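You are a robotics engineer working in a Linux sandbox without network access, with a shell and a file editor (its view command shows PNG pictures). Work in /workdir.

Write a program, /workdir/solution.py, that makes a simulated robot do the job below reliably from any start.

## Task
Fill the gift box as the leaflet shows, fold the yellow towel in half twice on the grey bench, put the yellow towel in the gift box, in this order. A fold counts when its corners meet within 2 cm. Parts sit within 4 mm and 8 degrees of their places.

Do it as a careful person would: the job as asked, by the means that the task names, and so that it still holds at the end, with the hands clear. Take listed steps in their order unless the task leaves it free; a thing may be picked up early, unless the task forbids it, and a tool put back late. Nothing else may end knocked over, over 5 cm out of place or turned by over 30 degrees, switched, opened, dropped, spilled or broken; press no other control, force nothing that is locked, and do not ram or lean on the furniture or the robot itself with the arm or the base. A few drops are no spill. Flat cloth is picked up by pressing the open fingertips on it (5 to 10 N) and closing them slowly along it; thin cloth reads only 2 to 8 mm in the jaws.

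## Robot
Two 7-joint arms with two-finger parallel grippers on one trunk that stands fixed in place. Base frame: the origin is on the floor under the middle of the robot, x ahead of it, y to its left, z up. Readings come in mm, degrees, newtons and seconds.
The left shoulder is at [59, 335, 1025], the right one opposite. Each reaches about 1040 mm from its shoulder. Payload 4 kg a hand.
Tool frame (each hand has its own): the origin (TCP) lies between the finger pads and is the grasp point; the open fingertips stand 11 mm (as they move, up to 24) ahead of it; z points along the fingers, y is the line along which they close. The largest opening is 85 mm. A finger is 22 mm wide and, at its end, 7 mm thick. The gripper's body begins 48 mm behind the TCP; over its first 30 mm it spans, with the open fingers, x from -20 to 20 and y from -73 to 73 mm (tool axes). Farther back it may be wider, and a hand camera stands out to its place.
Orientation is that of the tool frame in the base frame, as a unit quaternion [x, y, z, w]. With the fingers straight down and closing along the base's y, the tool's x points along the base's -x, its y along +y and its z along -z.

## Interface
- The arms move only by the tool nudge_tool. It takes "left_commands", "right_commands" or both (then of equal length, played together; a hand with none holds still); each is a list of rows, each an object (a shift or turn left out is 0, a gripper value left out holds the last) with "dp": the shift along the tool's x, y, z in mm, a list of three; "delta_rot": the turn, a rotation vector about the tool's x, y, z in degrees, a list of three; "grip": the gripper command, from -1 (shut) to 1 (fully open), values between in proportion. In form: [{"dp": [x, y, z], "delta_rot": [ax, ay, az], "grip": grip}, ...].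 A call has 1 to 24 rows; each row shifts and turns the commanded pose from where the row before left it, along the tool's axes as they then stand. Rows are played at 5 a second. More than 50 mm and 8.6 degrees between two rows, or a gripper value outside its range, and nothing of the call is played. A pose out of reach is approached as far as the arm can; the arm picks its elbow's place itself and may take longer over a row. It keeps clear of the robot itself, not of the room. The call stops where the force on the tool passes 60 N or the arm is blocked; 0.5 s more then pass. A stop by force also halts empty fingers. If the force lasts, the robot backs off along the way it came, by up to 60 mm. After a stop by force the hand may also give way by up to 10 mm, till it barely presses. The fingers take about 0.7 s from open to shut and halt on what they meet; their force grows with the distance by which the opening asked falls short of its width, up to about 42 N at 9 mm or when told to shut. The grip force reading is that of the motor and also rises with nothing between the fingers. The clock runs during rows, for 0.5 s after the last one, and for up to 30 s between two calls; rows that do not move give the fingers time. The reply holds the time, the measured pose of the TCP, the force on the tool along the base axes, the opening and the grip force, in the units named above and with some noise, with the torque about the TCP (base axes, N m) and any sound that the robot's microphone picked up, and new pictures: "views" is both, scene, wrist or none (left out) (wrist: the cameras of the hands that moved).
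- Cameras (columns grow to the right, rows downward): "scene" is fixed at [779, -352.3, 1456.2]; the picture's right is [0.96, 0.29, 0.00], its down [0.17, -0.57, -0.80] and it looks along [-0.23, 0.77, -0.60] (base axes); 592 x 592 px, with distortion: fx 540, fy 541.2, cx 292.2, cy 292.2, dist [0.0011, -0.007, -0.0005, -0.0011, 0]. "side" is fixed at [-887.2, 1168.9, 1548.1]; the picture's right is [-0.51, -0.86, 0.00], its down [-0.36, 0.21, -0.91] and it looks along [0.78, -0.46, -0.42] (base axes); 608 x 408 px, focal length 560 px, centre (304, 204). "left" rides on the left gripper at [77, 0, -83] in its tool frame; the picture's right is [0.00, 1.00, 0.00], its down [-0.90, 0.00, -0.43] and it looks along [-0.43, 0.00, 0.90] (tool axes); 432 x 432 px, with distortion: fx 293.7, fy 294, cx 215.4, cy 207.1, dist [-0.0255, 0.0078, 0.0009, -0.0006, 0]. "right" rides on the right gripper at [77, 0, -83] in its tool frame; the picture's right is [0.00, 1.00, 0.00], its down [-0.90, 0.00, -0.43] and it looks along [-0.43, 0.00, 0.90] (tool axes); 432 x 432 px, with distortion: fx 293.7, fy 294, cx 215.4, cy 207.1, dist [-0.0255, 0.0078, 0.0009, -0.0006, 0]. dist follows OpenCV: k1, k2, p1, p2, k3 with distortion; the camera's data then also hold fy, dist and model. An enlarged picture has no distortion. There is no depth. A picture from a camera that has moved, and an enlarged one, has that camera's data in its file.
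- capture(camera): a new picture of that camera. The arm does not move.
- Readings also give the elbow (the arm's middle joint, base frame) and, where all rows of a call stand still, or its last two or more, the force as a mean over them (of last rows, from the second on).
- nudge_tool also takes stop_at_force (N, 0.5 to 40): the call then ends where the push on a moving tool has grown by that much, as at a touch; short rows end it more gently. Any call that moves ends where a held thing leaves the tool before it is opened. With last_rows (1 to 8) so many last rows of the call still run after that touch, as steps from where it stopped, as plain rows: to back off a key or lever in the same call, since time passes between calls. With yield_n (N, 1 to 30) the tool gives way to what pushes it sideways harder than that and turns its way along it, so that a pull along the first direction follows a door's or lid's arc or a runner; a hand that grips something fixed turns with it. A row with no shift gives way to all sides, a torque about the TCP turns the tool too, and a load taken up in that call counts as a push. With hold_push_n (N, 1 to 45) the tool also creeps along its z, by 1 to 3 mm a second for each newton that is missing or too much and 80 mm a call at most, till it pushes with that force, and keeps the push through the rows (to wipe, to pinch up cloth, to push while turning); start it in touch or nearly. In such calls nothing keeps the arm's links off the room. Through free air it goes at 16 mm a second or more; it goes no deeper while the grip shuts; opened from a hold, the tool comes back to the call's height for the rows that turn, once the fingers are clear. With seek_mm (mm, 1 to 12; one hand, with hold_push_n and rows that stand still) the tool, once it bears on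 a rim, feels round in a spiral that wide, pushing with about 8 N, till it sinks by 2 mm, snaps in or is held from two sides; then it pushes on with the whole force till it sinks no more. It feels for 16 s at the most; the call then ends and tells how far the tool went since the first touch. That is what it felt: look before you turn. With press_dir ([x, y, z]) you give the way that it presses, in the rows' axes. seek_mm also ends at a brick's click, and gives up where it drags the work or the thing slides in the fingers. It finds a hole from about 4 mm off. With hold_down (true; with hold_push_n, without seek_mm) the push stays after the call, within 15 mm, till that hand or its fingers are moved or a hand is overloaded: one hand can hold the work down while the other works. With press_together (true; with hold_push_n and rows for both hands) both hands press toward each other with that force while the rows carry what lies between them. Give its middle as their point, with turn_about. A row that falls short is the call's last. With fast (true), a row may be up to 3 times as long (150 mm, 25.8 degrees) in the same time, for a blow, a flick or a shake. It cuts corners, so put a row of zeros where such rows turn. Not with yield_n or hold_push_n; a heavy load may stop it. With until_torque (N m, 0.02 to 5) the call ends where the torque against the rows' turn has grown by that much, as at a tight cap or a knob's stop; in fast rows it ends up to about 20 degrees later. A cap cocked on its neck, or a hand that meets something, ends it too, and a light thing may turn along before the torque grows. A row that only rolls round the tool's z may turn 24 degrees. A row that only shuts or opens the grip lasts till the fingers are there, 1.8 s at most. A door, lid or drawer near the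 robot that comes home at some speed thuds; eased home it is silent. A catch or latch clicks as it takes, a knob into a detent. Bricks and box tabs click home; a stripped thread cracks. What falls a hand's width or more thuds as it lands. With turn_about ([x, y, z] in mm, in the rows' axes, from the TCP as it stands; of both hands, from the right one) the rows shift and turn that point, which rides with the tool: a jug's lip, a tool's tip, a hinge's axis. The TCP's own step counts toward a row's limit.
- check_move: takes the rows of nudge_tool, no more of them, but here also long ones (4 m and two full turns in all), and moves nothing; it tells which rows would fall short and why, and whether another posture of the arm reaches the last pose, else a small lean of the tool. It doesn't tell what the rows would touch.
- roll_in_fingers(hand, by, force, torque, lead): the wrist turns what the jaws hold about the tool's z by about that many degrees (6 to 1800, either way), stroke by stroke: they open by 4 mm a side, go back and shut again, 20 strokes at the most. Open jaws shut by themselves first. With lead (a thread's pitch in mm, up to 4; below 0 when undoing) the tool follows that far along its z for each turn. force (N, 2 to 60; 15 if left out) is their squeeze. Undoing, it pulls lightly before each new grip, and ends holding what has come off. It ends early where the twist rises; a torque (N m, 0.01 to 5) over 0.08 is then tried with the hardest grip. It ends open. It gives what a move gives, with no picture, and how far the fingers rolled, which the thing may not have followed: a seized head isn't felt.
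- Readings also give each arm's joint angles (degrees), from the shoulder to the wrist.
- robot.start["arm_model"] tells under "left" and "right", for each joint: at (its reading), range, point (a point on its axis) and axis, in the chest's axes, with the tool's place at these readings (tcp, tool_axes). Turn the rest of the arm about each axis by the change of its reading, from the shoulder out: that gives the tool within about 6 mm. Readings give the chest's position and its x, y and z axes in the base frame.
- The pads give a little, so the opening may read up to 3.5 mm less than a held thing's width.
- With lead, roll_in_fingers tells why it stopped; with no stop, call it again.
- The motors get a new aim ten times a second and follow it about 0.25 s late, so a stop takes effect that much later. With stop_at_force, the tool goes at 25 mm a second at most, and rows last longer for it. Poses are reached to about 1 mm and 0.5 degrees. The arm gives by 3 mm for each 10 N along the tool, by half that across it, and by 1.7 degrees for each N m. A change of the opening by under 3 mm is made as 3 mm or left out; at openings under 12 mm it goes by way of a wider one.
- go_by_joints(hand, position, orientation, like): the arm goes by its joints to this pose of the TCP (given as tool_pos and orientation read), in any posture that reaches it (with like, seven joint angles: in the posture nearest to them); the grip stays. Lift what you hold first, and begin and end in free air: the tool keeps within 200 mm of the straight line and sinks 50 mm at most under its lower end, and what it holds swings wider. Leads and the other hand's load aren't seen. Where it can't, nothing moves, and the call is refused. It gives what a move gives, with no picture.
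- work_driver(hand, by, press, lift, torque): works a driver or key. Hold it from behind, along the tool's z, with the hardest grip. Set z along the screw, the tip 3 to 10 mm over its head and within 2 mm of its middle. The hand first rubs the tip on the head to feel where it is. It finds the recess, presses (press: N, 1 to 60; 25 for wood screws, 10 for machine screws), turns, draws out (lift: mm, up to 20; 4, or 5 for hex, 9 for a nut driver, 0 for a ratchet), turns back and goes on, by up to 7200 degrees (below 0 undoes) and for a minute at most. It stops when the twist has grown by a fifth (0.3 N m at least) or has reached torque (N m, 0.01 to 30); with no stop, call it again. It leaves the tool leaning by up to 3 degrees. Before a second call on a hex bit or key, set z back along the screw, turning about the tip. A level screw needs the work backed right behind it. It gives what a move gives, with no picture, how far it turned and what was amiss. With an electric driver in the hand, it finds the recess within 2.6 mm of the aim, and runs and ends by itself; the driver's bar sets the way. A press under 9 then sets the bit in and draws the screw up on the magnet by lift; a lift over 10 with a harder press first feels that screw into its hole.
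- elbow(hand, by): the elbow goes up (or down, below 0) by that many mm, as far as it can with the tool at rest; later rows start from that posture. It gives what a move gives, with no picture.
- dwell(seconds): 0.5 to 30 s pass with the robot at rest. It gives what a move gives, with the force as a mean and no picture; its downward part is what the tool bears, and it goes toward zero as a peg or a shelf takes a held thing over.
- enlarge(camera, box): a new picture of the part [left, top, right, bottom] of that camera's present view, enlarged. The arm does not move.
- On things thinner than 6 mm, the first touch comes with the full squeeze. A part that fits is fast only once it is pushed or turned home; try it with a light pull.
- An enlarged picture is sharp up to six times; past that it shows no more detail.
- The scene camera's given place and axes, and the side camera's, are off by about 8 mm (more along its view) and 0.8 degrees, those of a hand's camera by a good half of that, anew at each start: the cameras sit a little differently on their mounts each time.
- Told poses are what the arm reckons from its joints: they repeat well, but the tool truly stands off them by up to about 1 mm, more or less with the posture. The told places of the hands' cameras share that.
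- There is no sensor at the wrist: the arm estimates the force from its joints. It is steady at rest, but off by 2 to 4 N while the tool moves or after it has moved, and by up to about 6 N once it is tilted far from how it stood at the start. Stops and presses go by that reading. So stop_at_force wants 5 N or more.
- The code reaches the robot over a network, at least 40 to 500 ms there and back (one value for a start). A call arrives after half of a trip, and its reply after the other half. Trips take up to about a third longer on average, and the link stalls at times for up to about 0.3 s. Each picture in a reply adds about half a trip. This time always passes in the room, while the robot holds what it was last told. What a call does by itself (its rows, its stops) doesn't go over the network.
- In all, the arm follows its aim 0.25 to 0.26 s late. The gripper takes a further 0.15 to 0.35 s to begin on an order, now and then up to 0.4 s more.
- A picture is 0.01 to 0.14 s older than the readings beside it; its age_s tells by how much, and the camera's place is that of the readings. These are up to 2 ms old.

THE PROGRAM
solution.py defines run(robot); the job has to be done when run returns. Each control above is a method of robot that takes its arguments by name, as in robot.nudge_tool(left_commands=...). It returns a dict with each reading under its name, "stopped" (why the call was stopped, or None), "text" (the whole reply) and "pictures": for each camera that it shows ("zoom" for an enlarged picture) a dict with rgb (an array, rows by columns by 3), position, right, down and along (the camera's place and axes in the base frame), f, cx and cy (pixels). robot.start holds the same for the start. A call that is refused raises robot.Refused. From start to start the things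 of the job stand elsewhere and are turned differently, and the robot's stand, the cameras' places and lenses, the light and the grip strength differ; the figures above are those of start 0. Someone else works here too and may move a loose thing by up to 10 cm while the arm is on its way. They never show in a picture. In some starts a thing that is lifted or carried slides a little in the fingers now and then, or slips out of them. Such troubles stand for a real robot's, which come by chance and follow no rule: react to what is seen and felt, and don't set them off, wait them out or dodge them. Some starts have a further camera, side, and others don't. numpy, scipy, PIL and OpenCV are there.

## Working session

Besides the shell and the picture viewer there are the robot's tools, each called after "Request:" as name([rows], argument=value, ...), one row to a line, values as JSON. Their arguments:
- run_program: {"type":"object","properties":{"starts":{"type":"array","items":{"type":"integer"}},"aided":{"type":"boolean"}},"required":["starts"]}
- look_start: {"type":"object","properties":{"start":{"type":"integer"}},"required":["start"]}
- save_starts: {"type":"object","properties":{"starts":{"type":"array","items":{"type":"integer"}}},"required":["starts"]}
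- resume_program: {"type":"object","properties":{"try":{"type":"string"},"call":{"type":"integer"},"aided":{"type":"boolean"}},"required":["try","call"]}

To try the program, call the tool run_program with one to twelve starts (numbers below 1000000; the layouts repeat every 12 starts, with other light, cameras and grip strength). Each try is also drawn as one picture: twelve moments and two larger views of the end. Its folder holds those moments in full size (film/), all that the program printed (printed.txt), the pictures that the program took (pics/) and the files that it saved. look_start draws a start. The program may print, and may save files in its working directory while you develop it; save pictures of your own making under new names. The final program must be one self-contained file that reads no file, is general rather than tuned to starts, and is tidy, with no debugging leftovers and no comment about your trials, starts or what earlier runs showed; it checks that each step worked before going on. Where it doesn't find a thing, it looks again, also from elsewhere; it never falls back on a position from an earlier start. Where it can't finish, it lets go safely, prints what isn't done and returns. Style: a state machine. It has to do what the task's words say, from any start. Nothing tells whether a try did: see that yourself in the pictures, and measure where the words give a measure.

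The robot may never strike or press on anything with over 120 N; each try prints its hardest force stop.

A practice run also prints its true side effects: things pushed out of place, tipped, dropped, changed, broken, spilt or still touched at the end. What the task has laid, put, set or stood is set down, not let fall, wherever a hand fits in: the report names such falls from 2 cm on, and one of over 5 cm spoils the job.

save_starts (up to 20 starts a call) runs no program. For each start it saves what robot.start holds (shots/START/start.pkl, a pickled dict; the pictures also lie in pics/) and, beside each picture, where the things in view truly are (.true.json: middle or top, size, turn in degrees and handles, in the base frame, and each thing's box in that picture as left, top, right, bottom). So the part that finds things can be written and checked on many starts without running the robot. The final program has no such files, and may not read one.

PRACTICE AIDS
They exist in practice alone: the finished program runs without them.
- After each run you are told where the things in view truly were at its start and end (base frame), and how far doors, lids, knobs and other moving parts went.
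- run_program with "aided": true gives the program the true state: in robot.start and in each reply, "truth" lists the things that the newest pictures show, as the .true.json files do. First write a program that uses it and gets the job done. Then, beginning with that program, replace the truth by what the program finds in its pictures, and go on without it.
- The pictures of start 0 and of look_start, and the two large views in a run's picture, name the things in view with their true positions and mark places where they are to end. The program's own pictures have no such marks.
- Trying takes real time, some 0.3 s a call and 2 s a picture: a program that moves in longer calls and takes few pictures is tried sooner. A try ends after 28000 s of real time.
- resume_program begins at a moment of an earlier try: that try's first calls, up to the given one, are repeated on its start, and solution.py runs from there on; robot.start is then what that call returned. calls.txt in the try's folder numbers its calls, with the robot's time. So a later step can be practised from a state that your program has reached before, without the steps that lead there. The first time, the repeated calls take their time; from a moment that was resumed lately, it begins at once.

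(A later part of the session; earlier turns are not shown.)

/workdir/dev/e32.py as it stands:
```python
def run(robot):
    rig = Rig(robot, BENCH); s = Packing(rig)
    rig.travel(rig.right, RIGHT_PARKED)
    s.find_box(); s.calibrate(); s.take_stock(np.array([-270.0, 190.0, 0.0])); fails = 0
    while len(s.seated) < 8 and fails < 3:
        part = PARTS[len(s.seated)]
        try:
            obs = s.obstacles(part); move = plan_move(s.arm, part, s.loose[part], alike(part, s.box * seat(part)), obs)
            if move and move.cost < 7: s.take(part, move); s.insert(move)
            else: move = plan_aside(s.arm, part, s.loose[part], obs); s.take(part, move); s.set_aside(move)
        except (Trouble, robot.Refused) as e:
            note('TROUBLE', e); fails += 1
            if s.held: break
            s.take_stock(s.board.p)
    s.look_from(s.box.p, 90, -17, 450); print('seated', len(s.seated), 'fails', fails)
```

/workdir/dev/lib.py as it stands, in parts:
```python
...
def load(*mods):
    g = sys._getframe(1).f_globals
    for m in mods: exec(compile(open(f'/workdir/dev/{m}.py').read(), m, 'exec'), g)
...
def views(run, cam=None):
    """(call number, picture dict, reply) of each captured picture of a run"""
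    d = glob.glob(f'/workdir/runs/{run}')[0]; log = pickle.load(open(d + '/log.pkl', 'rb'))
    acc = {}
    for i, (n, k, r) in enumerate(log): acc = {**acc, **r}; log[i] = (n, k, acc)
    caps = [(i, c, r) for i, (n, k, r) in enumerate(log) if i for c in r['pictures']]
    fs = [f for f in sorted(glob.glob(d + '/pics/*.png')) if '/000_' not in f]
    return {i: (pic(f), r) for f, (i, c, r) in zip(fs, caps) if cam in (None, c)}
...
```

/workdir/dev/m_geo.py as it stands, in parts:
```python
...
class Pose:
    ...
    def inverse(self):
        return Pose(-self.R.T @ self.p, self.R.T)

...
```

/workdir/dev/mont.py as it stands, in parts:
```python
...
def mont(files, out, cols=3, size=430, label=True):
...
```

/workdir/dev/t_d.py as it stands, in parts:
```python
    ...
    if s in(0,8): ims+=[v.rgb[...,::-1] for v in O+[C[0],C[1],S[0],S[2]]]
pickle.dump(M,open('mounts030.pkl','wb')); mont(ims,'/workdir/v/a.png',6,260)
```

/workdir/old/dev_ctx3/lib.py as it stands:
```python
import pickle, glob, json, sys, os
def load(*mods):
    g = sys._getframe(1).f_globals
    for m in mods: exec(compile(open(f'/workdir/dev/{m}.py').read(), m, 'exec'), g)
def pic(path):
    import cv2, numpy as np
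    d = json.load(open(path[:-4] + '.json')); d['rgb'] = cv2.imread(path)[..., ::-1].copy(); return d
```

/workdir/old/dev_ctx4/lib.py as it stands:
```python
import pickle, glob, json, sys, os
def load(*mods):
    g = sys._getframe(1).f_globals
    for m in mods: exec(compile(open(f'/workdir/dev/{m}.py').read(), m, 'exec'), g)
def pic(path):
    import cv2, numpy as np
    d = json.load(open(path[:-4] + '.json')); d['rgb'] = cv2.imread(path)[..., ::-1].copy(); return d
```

```bash
cd /workdir; dev/lg 031 'TAKE\|GRIP\|HOLD\|SEEBOX' 150 | sed -n '/start6/,/start9/p' | cut -d' ' -f3-
```

```text
TAKE green cost 3.6 tilt -30 down 20 open 65 edges 0.64 [-0,1,0] err[0.9,0.2,0.2] tilt 21.1/21
GRIP 42.8 for 43 17.9 [0.1,-0.4,3.3] [-0.5,0.2,0.3]
SEEBOX 114 of 118 [-0.7,0.4,0] -0.3
HOLD 0.86 [0.6,0.3,-2.2] [-0.2,-0.3,0.1] prior err[-1.1,-0.4,0.4] tilt 0.4/1 fit err[-2.6,0.2,2] tilt 0.8/1
SEEBOX 50 of 95 [1,0.8,0] -0.5
HOLD 0.82 [0.1,0,-0.1] [-0.1,-0,0.1] prior err[-2.1,0.4,2.2] tilt 0.3/0 fit err[-2.2,0.5,2.2] tilt 0.3/0
TAKE orange cost 1 tilt 0 down 32 open 64 edges 0.43 [1.4,-1,0] err[0.8,0.5,0] tilt 0/0
GRIP 36.7 for 42 0.1 [0.6,0.4,1.5] [-0.6,-0.2,-0.4]
TAKE orange cost 0.9 tilt 0 down 32 open 64 edges 0.53 [0.8,-0.6,0] err[0.6,0.1,0] tilt 0/0
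GRIP 41 for 42 18.1 [1.1,-0.1,0.3] [0.1,-0.1,1.5]
SEEBOX 84 of 126 [11.3,-3.6,0] 12.1
HOLD 0.75 [0.7,0.4,-1.7] [-0.2,-0.2,0] prior err[-0.1,-0.4,0.8] tilt 0.4/0 fit err[0.7,-0.3,2.5] tilt 0.2/0
SEEBOX 57 of 79 [-0.1,0.1,0] -0.3
HOLD 0.75 [0.1,0,-0.1] [-0.1,0,0] prior err[1.1,-0.1,3.3] tilt 0.2/0 fit err[1.2,-0.1,3.3] tilt 0.1/0
TAKE pink cost 0.7 tilt 0 down 32 open 42 edges 0.73 [0.8,-0.5,0] err[-0.1,-0.6,0] tilt 0/0
GRIP 20.2 for 20 11.9 [-0.6,-0.6,1] [-0.2,0.2,1.2]
SEEBOX 116 of 130 [0.8,-2.1,0] -0.2
HOLD 0.85 [-1.1,0.3,-1] [0,3.1,0] prior err[0,-0.5,0.9] tilt 0.2/0 fit err[-0.9,-1.2,1.9] tilt 3.2/0
SEEBOX 69 of 102 [0.2,-0.6,0] -1
HOLD 0.84 [-0.6,-0.1,1.2] [0,0.3,-0] prior err[-0.8,-1.3,1.9] tilt 0.1/3 fit err[-1.4,-1.5,0.7] tilt 0.5/3
TAKE purple cost 1.6 tilt 0 down 25 open 52 edges 0.62 [0.7,0.7,0] err[-0.1,-0,0.3] tilt 14.1/14
GRIP 29.9 for 30 11.3 [-1.3,0.1,1.6] [-0.8,0.3,1]
SEEBOX 107 of 156 [-0.4,1,0] 0.6
HOLD 0.79 [-0.8,0.3,0] [-0.1,0.2,0.1] prior err[-0.1,-0.3,0.9] tilt 0.3/0 fit err[-0.7,-0.9,0.9] tilt 0.3/0
SEEBOX 66 of 126 [0.2,-0.2,0] 0.3
HOLD 0.83 [-0.2,-0,0.2] [-0,0.2,0] prior err[-0.3,-1.1,1.8] tilt 0.2/1 fit err[-0.5,-1.2,1.6] tilt 0.3/1
TAKE blue cost 0.7 tilt 0 down 32 open 41 edges 0.40 [1.3,-1.9,0] err[0.6,0.1,-0.3] tilt 0/0
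GRIP 18.7 for 19 17.8 [-0.9,-0.5,2.2] [0,-0.2,-1.2]
SEEBOX 123 of 163 [-1,1.2,0] 0.2
HOLD 0.65 [-1.6,0.1,-0.9] [0,1.8,-0] prior err[-0.6,-0.1,-1.1] tilt 0.3/0 fit err[-1.8,-1.1,-0.2] tilt 1.6/0
SEEBOX 65 of 98 [-0.4,-0.3,0] -0.2
HOLD 0.67 [-0,0.2,0.1] [-0,0.2,0] prior err[-2,-1.6,-0.9] tilt 0.1/2 fit err[-2,-1.7,-1.1] tilt 0.3/2
TAKE red cost 0.7 tilt 0 down 32 open 41 edges 0.50 [-0.3,-0.7,0] err[0.5,-0.1,-0.3] tilt 0/0
GRIP 18.7 for 19 18.1 [-0,-0.3,1.7] [-0.1,0,-0]
SEEBOX 78 of 104 [-0.1,1.1,0] 0.1
HOLD 0.62 [-1.3,-0,-0.2] [0,1.8,-0] prior err[-0.4,0.2,-1] tilt 0.3/0 fit err[-1.5,-0.2,-0.9] tilt 2/0
SEEBOX 35 of 55 [-0.2,-0.4,0] 0.6
HOLD 0.64 [-0.2,0.3,0.2] [-0,0.3,0] prior err[-1.1,-1.2,-0] tilt 0.1/2 fit err[-1.2,-1.5,-0.2] tilt 0.2/2
TAKE teal cost 1.6 tilt -15 down 32 open 41 edges 0.51 [0.7,0.1,0] err[0.7,-0,-0.3] tilt 0/0
GRIP 18.7 for 19 17.9 [-0.4,-0.1,2.1] [-0.2,0.4,-0.2]
SEEBOX 90 of 130 [0.6,-1.9,0] -0.7
HOLD 0.92 [0.4,0.1,-3] [0,-0.8,-0] prior err[-0.4,-0.9,-0.9] tilt 0.1/0 fit err[-1.6,-0.6,1.9] tilt 0.7/0
SEEBOX 53 of 93 [0.5,0.1,0] 3.2
HOLD 0.86 [0.4,0,-0.8] [0.1,-0.4,-0] prior err[-1.4,0.1,2] tilt 0.3/1 fit err[-2,0.2,2.6] tilt 0.7/1
```

```bash
cd /workdir; dev/lg 031 'TAKE\|GRIP\|HOLD\|SEEBOX' 150 | sed -n '/start2/,/start3/p' | cut -d' ' -f1,3- | cut -c1-140; dev/cl 031_start6 84 92; dev/cl 031_start5 62 71; dev/cl 031_start9 104 114; dev/cl 031_start0 138 148; python3 - <<'E'
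import pickle
for s,a,b in ((6,84,93),(2,83,92)):
    L=pickle.load(open(f'/workdir/runs/031_start{s}/log.pkl','rb'))
    print([(i,t['centre']) for i in list(range(a,b))+list(range(b,b+12)) for t in L[i][2].get('truth',[]) if t['name'].startswith('orange') and L[i][2]['pictures']][:6])
E
```

```text
==
[65 TAKE green cost 3.6 tilt -30 down 20 open 65 edges 0.51 [1,0.5,0] err[-0,-0.3,0] tilt 0/0
[68 GRIP 42.8 for 43 18.3 [1.1,-2.1,1.6] [0,-0.1,0.2]
[72 SEEBOX 102 of 128 [-1,-0.4,0] 1.5
[73 HOLD 0.85 [0.3,0.1,-2.4] [-0.1,-0.1,0.1] prior err[-0.7,0.2,0.7] tilt 0.1/0 fit err[-2.2,0.4,2.7] tilt 0.2/0
[76 SEEBOX 72 of 134 [0.7,-0.5,0] 1.1
[77 HOLD 0.86 [0.3,0,-0.3] [-0,0.1,0] prior err[-1.8,0.8,2] tilt 0.2/0 fit err[-2.2,0.9,2.1] tilt 0.2/0
[86 TAKE orange cost 2.2 tilt -30 down 32 open 64 edges 0.41 [0.2,-1.8,0] err[-0.1,-0.3,0] tilt 0/0
[89 GRIP 36.7 for 42 0.1 [-1,-1.6,1.2] [-0.5,-0.4,0.5]
[135 TAKE orange cost 2.3 tilt -30 down 32 open 64 edges 0.49 [0,-0.8,0] err[-0,-0.2,0] tilt 0/0
[138 GRIP 40.5 for 42 18 [-0.8,-2,-0.2] [-0.2,0.2,0.5]
[144 SEEBOX 53 of 56 [0.1,-1.1,0] -6.2
[145 HOLD 0.13 [-1.4,-0.1,-2.9] [-0,-0.4,0] prior err[0.5,0.3,-7.7] tilt 0.3/1 fit err[0.5,0.1,-4.5] tilt 0.6/1
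[148 SEEBOX 52 of 68 [0.1,0.9,0] 2.7
[149 HOLD 0.19 [-0.5,0,-2.9] [-0,-0.1,0] prior err[0.2,1.1,-7.9] tilt 0.2/1 fit err[-0.2,0.1,-5.1] tilt 0.1/1
[159 TAKE pink cost 1.5 tilt -15 down 32 open 42 edges 0.59 [0.4,-0.5,0] err[0.2,-0.3,0] tilt 0/0
[162 GRIP 19.6 for 20 17.9 [2,-0.7,1.8] [0.3,-0.4,0.1]
[166 SEEBOX 104 of 121 [0.7,1.2,0] -0.2
[167 HOLD 0.67 [-0.7,0.1,-1.3] [-0,3.2,0] prior err[0.4,-0.1,0.1] tilt 0.1/0 fit err[0.7,-0.1,1.5] tilt 3.1/0
[170 SEEBOX 62 of 101 [0.8,0.5,0] -3.6
[171 HOLD 0.77 [-0.5,-0,0.9] [-0,0.5,0] prior err[0.9,0.6,1.1] tilt 0.5/3 fit err[1.7,0.5,0.3] tilt 0.9/3
[181 TAKE purple cost 2.6 tilt 15 down 25 open 52 edges 0.74 [-0.8,1.1,0] err[-0.2,0.3,0.7] tilt 15.9/16
[184 GRIP 29.6 for 30 18.2 [0.1,-0.8,0.7] [-0.2,-0.1,0.6]
[188 SEEBOX 51 of 93 [-1.7,-0.7,0] 5.2
[189 HOLD 0.59 [-1.3,0.3,-0.1] [-0,3.8,0] prior err[-1.5,0.6,0.3] tilt 0.2/1 fit err[-2.8,0.4,0.1] tilt 3.9/1
[192 SEEBOX 14 of 43 [-0.7,1,0] -0.2
==
84 146.7 nudge L[-310,279,154] ln0 w64.1 J[-64,38,-10,82,7,61,-3]   [416, 197]
85 148.0 dwell   [416, 197]
86 0.0 captu   [416, 197]
87 0.0 enlar   [416, 197]
88 150.7 nudge L[-308,279,101] ln0 w64.1 J[-64,42,-10,86,8,53,-5]   [416, 197]
89 153.1 nudge L[-309,278,60] ln0 w64.1 J[-64,45,-9,88,9,48,-5]   [416, 197]
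90 154.6 nudge L[-309,279,60] ln0 w36.7 J[-64,45,-10,88,9,47,-5]   [416, 197]
91 156.2 nudge L[-309,279,60] ln0 w64.1 J[-64,45,-10,88,9,47,-5]   [416, 197]
92 158.1 nudge L[-308,279,122] ln0 w64.1 J[-64,40,-10,85,8,56,-4]   [416, 197]
62 91.4 go_by L[-359,187,230] ln30 w85.3 J[-70,40,18,71,153,-97,-29]   [377, 208]
63 92.4 nudge L[-339,182,155] ln30 w65.2 J[-68,43,17,81,152,-85,-24]   [377, 208]
64 93.5 dwell   [377, 208]
65 0.0 captu   [377, 208]
66 0.0 enlar   [377, 208]
67 95.2 nudge L[-342,182,87] ln30 w65.2 J[-69,49,16,83,150,-78,-22]   [377, 208]
68 97.0 nudge L[-341,183,59] ln30 w65.2 J[-69,52,16,84,149,-75,-20]   [377, 208]
69 99.0 nudge L[-341,183,59] ln30 w42.9 J[-69,52,16,84,149,-74,-20]   [377, 208]
70 100.9 nudge L[-341,183,155] ln30 w42.9 J[-68,43,17,80,152,-85,-25]   [377, 208]
71 102.1 nudge L[-360,189,231] ln30 w42.9 J[-70,40,17,71,153,-97,-29]   [377, 208]
104 182.9 nudge L[497,215,230] ln45 w50.4 J[7,48,-8,64,8,24,-2]   [378, 203]
105 187.0 go_by L[-351,55,230] ln15 w50.4 J[-52,11,43,114,-24,64,-62]   [378, 203]
106 188.4 nudge L[-338,62,131] ln15 w66.5 J[-56,22,38,124,-38,49,-47]   [378, 203]
107 189.8 dwell   [378, 203]
108 0.0 captu   [378, 203]
109 0.0 enlar   [378, 203]
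110 192.6 nudge L[-340,63,52] ln15 w66.5 J[-64,34,29,128,-54,39,-30]   [378, 203]
111 194.6 nudge L[-340,64,26] ln15 w66.0 J[-67,38,26,129,-60,36,-23]   [378, 203]
112 196.8 nudge L[-340,64,27] ln15 w43.6 J[-67,38,26,129,-60,36,-23]   [378, 203]
113 198.9 nudge L[-340,64,131] ln15 w43.6 J[-56,23,38,124,-38,50,-46]   [378, 203]
114 200.4 nudge L[-351,57,230] ln15 w43.6 J[-51,12,44,114,-25,64,-61]   [378, 203]
138 190.0 nudge L[-126,168,231] ln1 w48.7 J[-57,20,-28,100,10,62,41]   [342, 189]
139 196.7 go_by L[-155,150,230] ln30 w48.7 J[-61,11,2,119,-40,51,-76]   [342, 189]
140 197.8 nudge L[-131,163,132] ln30 w61.6 J[-61,24,-3,126,-55,34,-59]   [342, 189]
141 198.9 dwell   [342, 189]
142 0.0 captu   [342, 189]
143 0.0 enlar   [342, 189]
144 200.3 nudge L[-133,166,63] ln30 w61.6 J[-68,36,-12,128,-70,23,-40]   [342, 189]
145 202.5 nudge L[-132,165,28] ln30 w61.6 J[-71,42,-17,128,-82,18,-25]   [342, 189]
146 203.8 nudge L[-133,165,29] ln30 w39.5 J[-71,42,-17,128,-82,18,-25]   [342, 189]
147 205.6 nudge L[-133,165,132] ln30 w39.5 J[-61,24,-3,125,-54,34,-60]   [342, 189]
148 206.8 nudge L[-155,151,230] ln30 w39.5 J[-59,11,4,118,-39,52,-76]   [342, 189]
[(86, [339.0, 776.0, 780.0]), (87, [339.0, 776.0, 780.0]), (95, [331.0, 704.0, 780.0]), (98, [331.0, 704.0, 780.0]), (99, [331.0, 704.0, 780.0]), (100, [331.0, 704.0, 780.0])]
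[(85, [340.0, 811.0, 780.0]), (86, [340.0, 811.0, 780.0]), (94, [325.0, 743.0, 780.0]), (97, [325.0, 743.0, 780.0]), (98, [325.0, 743.0, 780.0]), (99, [325.0, 743.0, 780.0])]
```

```bash
cd /workdir; dev/lg 031 'HOLD\|TAKE' 150 | grep -A2 'TAKE orange' | cut -d' ' -f3- | grep -v '^$'; cd dev; cat >> lib.py <<'E'
def replay(run):
    """{call: View} of a run's left/right pictures, with the calibrated mount taken from the log"""
    import numpy as np, re
    g = sys._getframe(1).f_globals; base = g['BENCH'].inverse(); m = np.zeros(6); out = {}; whole = {}
    for l in open(f'/workdir/runs/{run}/log.txt'):
        if 'CALIB' in l: a, b = re.findall(r'\[([^\[\]]*)\]', l)[-2:]; m[:3] = eval(a); m[3:] = np.radians(eval(b)) / 10
    log = pickle.load(open(f'/workdir/runs/{run}/log.pkl', 'rb'))
    for k, (p, r) in views(run).items():
        cam = log[k][1].get('camera'); hand = cam in ('left', 'right')
        T = base * g['Pose'](r[cam + '_tool_pos'], g['Rotation'].from_quat(r[cam + '_orientation']).as_matrix()) if hand else None
        out[k] = g['View'](p, cam, base, m if cam == 'left' else np.zeros(6), T, whole.get(cam) if log[k][0] == 'enlarge' else None, r[cam + '_width'] if hand else None)
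        out[k].truth = {t['name'].split()[0]: t for t in r.get('truth', []) if 'centre' in t}
        if log[k][0] != 'enlarge': whole[cam] = out[k]
    return out
E
cat > t_v.py <<'E'
from lib import *
load('m_geo','m_kin','m_rig','d_exp','m_col','m_out','m_box','m_part','m_hand'); from mont import mont
ims=[]
for a in sys.argv[3:]:
    run,ks=a.split(':'); V=replay(run)
    for k in ks.split(','):
        v=V[max(i for i in V if i<=int(k))]; im=v.rgb[...,::-1].copy(); cv2.putText(im,f'{run[-2:]}:{k}',(3,20),0,.7,(0,255,255),2); ims.append(im)
mont(ims,'/workdir/v/a.png',int(sys.argv[1]),int(sys.argv[2]))
E
python3 t_v.py 6 290 031_start3:85 031_start6:255,278,72,73,77 031_start2:144,145,149,188,189,192 031_start6:164,168,204,207,208,248
```

```text
TAKE orange cost 1 tilt 0 down 32 open 64 edges 0.49 [0.8,-0.7,0] err[-0.2,-0.3,0] tilt 0/0
HOLD 0.78 [0.8,0.9,-2.1] [-0.2,0.2,0] prior err[-0.1,1,-0.1] tilt 0.2/0 fit err[1.1,0.7,2] tilt 0.3/0
HOLD 0.70 [-0,0,-0] [-0,-0,0] prior err[0.2,0.8,2.4] tilt 0.2/0 fit err[0.2,0.7,2.4] tilt 0.2/0
--
TAKE orange cost 2.2 tilt -30 down 32 open 64 edges 0.41 [0.2,-1.8,0] err[-0.1,-0.3,0] tilt 0/0
TAKE orange cost 2.3 tilt -30 down 32 open 64 edges 0.49 [0,-0.8,0] err[-0,-0.2,0] tilt 0/0
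HOLD 0.13 [-1.4,-0.1,-2.9] [-0,-0.4,0] prior err[0.5,0.3,-7.7] tilt 0.3/1 fit err[0.5,0.1,-4.5] tilt 0.6/1
HOLD 0.19 [-0.5,0,-2.9] [-0,-0.1,0] prior err[0.2,1.1,-7.9] tilt 0.2/1 fit err[-0.2,0.1,-5.1] tilt 0.1/1
--
TAKE orange cost 1 tilt 0 down 32 open 64 edges 0.43 [1.4,-1,0] err[0.8,0.5,0] tilt 0/0
TAKE orange cost 0.9 tilt 0 down 32 open 64 edges 0.53 [0.8,-0.6,0] err[0.6,0.1,0] tilt 0/0
HOLD 0.75 [0.7,0.4,-1.7] [-0.2,-0.2,0] prior err[-0.1,-0.4,0.8] tilt 0.4/0 fit err[0.7,-0.3,2.5] tilt 0.2/0
HOLD 0.75 [0.1,0,-0.1] [-0.1,0,0] prior err[1.1,-0.1,3.3] tilt 0.2/0 fit err[1.2,-0.1,3.3] tilt 0.1/0
--
TAKE orange cost 2.7 tilt 45 down 32 open 64 edges 0.57 [0.3,-0.5,0] err[-0.8,-0.5,-0.1] tilt 87.9/88
HOLD 0.94 [-0.5,-0.1,0.2] [-0,0.2,-0] prior err[-1.3,-0.4,1.8] tilt 0.2/1 fit err[-1.6,-0.5,1.3] tilt 0.3/1
HOLD 0.91 [0.1,-0,0] [0,0.1,0] prior err[-1.3,0.1,1.4] tilt 0.2/1 fit err[-1.2,0.2,1.4] tilt 0.3/1
```

```bash
cd /workdir; ls; ls dev; wc -l dev/m_*.py dev/e23.py dev/e32.py dev/d_*.py
```

```text
__pycache__
dev
old
pics
runs
shots
solution.py
start0
v
cl
d_exp.py
d_rec.py
e20.py
e21.py
e22.py
e23.py
e30.py
e31.py
e32.py
fake.py
fits030.pkl
fits030b.pkl
fits030c.pkl
lg
lib.py
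m_box.py
m_cloth.py
m_col.py
m_geo.py
m_hand.py
m_kin.py
m_out.py
m_pack.py
m_part.py
m_plan.py
m_rig.py
mk
mont.py
mounts029.pkl
mounts030.pkl
pk
t_b.py
t_b2.py
t_c.py
t_c2.py
t_c3.py
t_d.py
t_d2.py
t_drift.py
t_f.py
t_f2.py
t_g.py
t_lay.py
t_m.py
t_m2.py
t_ne.py
t_p.py
t_q.py
t_q2.py
t_v.py
   95 dev/m_box.py
  306 dev/m_cloth.py
   79 dev/m_col.py
  107 dev/m_geo.py
   44 dev/m_hand.py
  100 dev/m_kin.py
  115 dev/m_out.py
  218 dev/m_pack.py
  378 dev/m_part.py
  138 dev/m_plan.py
  216 dev/m_rig.py
   32 dev/e23.py
   15 dev/e32.py
   23 dev/d_exp.py
   40 dev/d_rec.py
 1906 total
```

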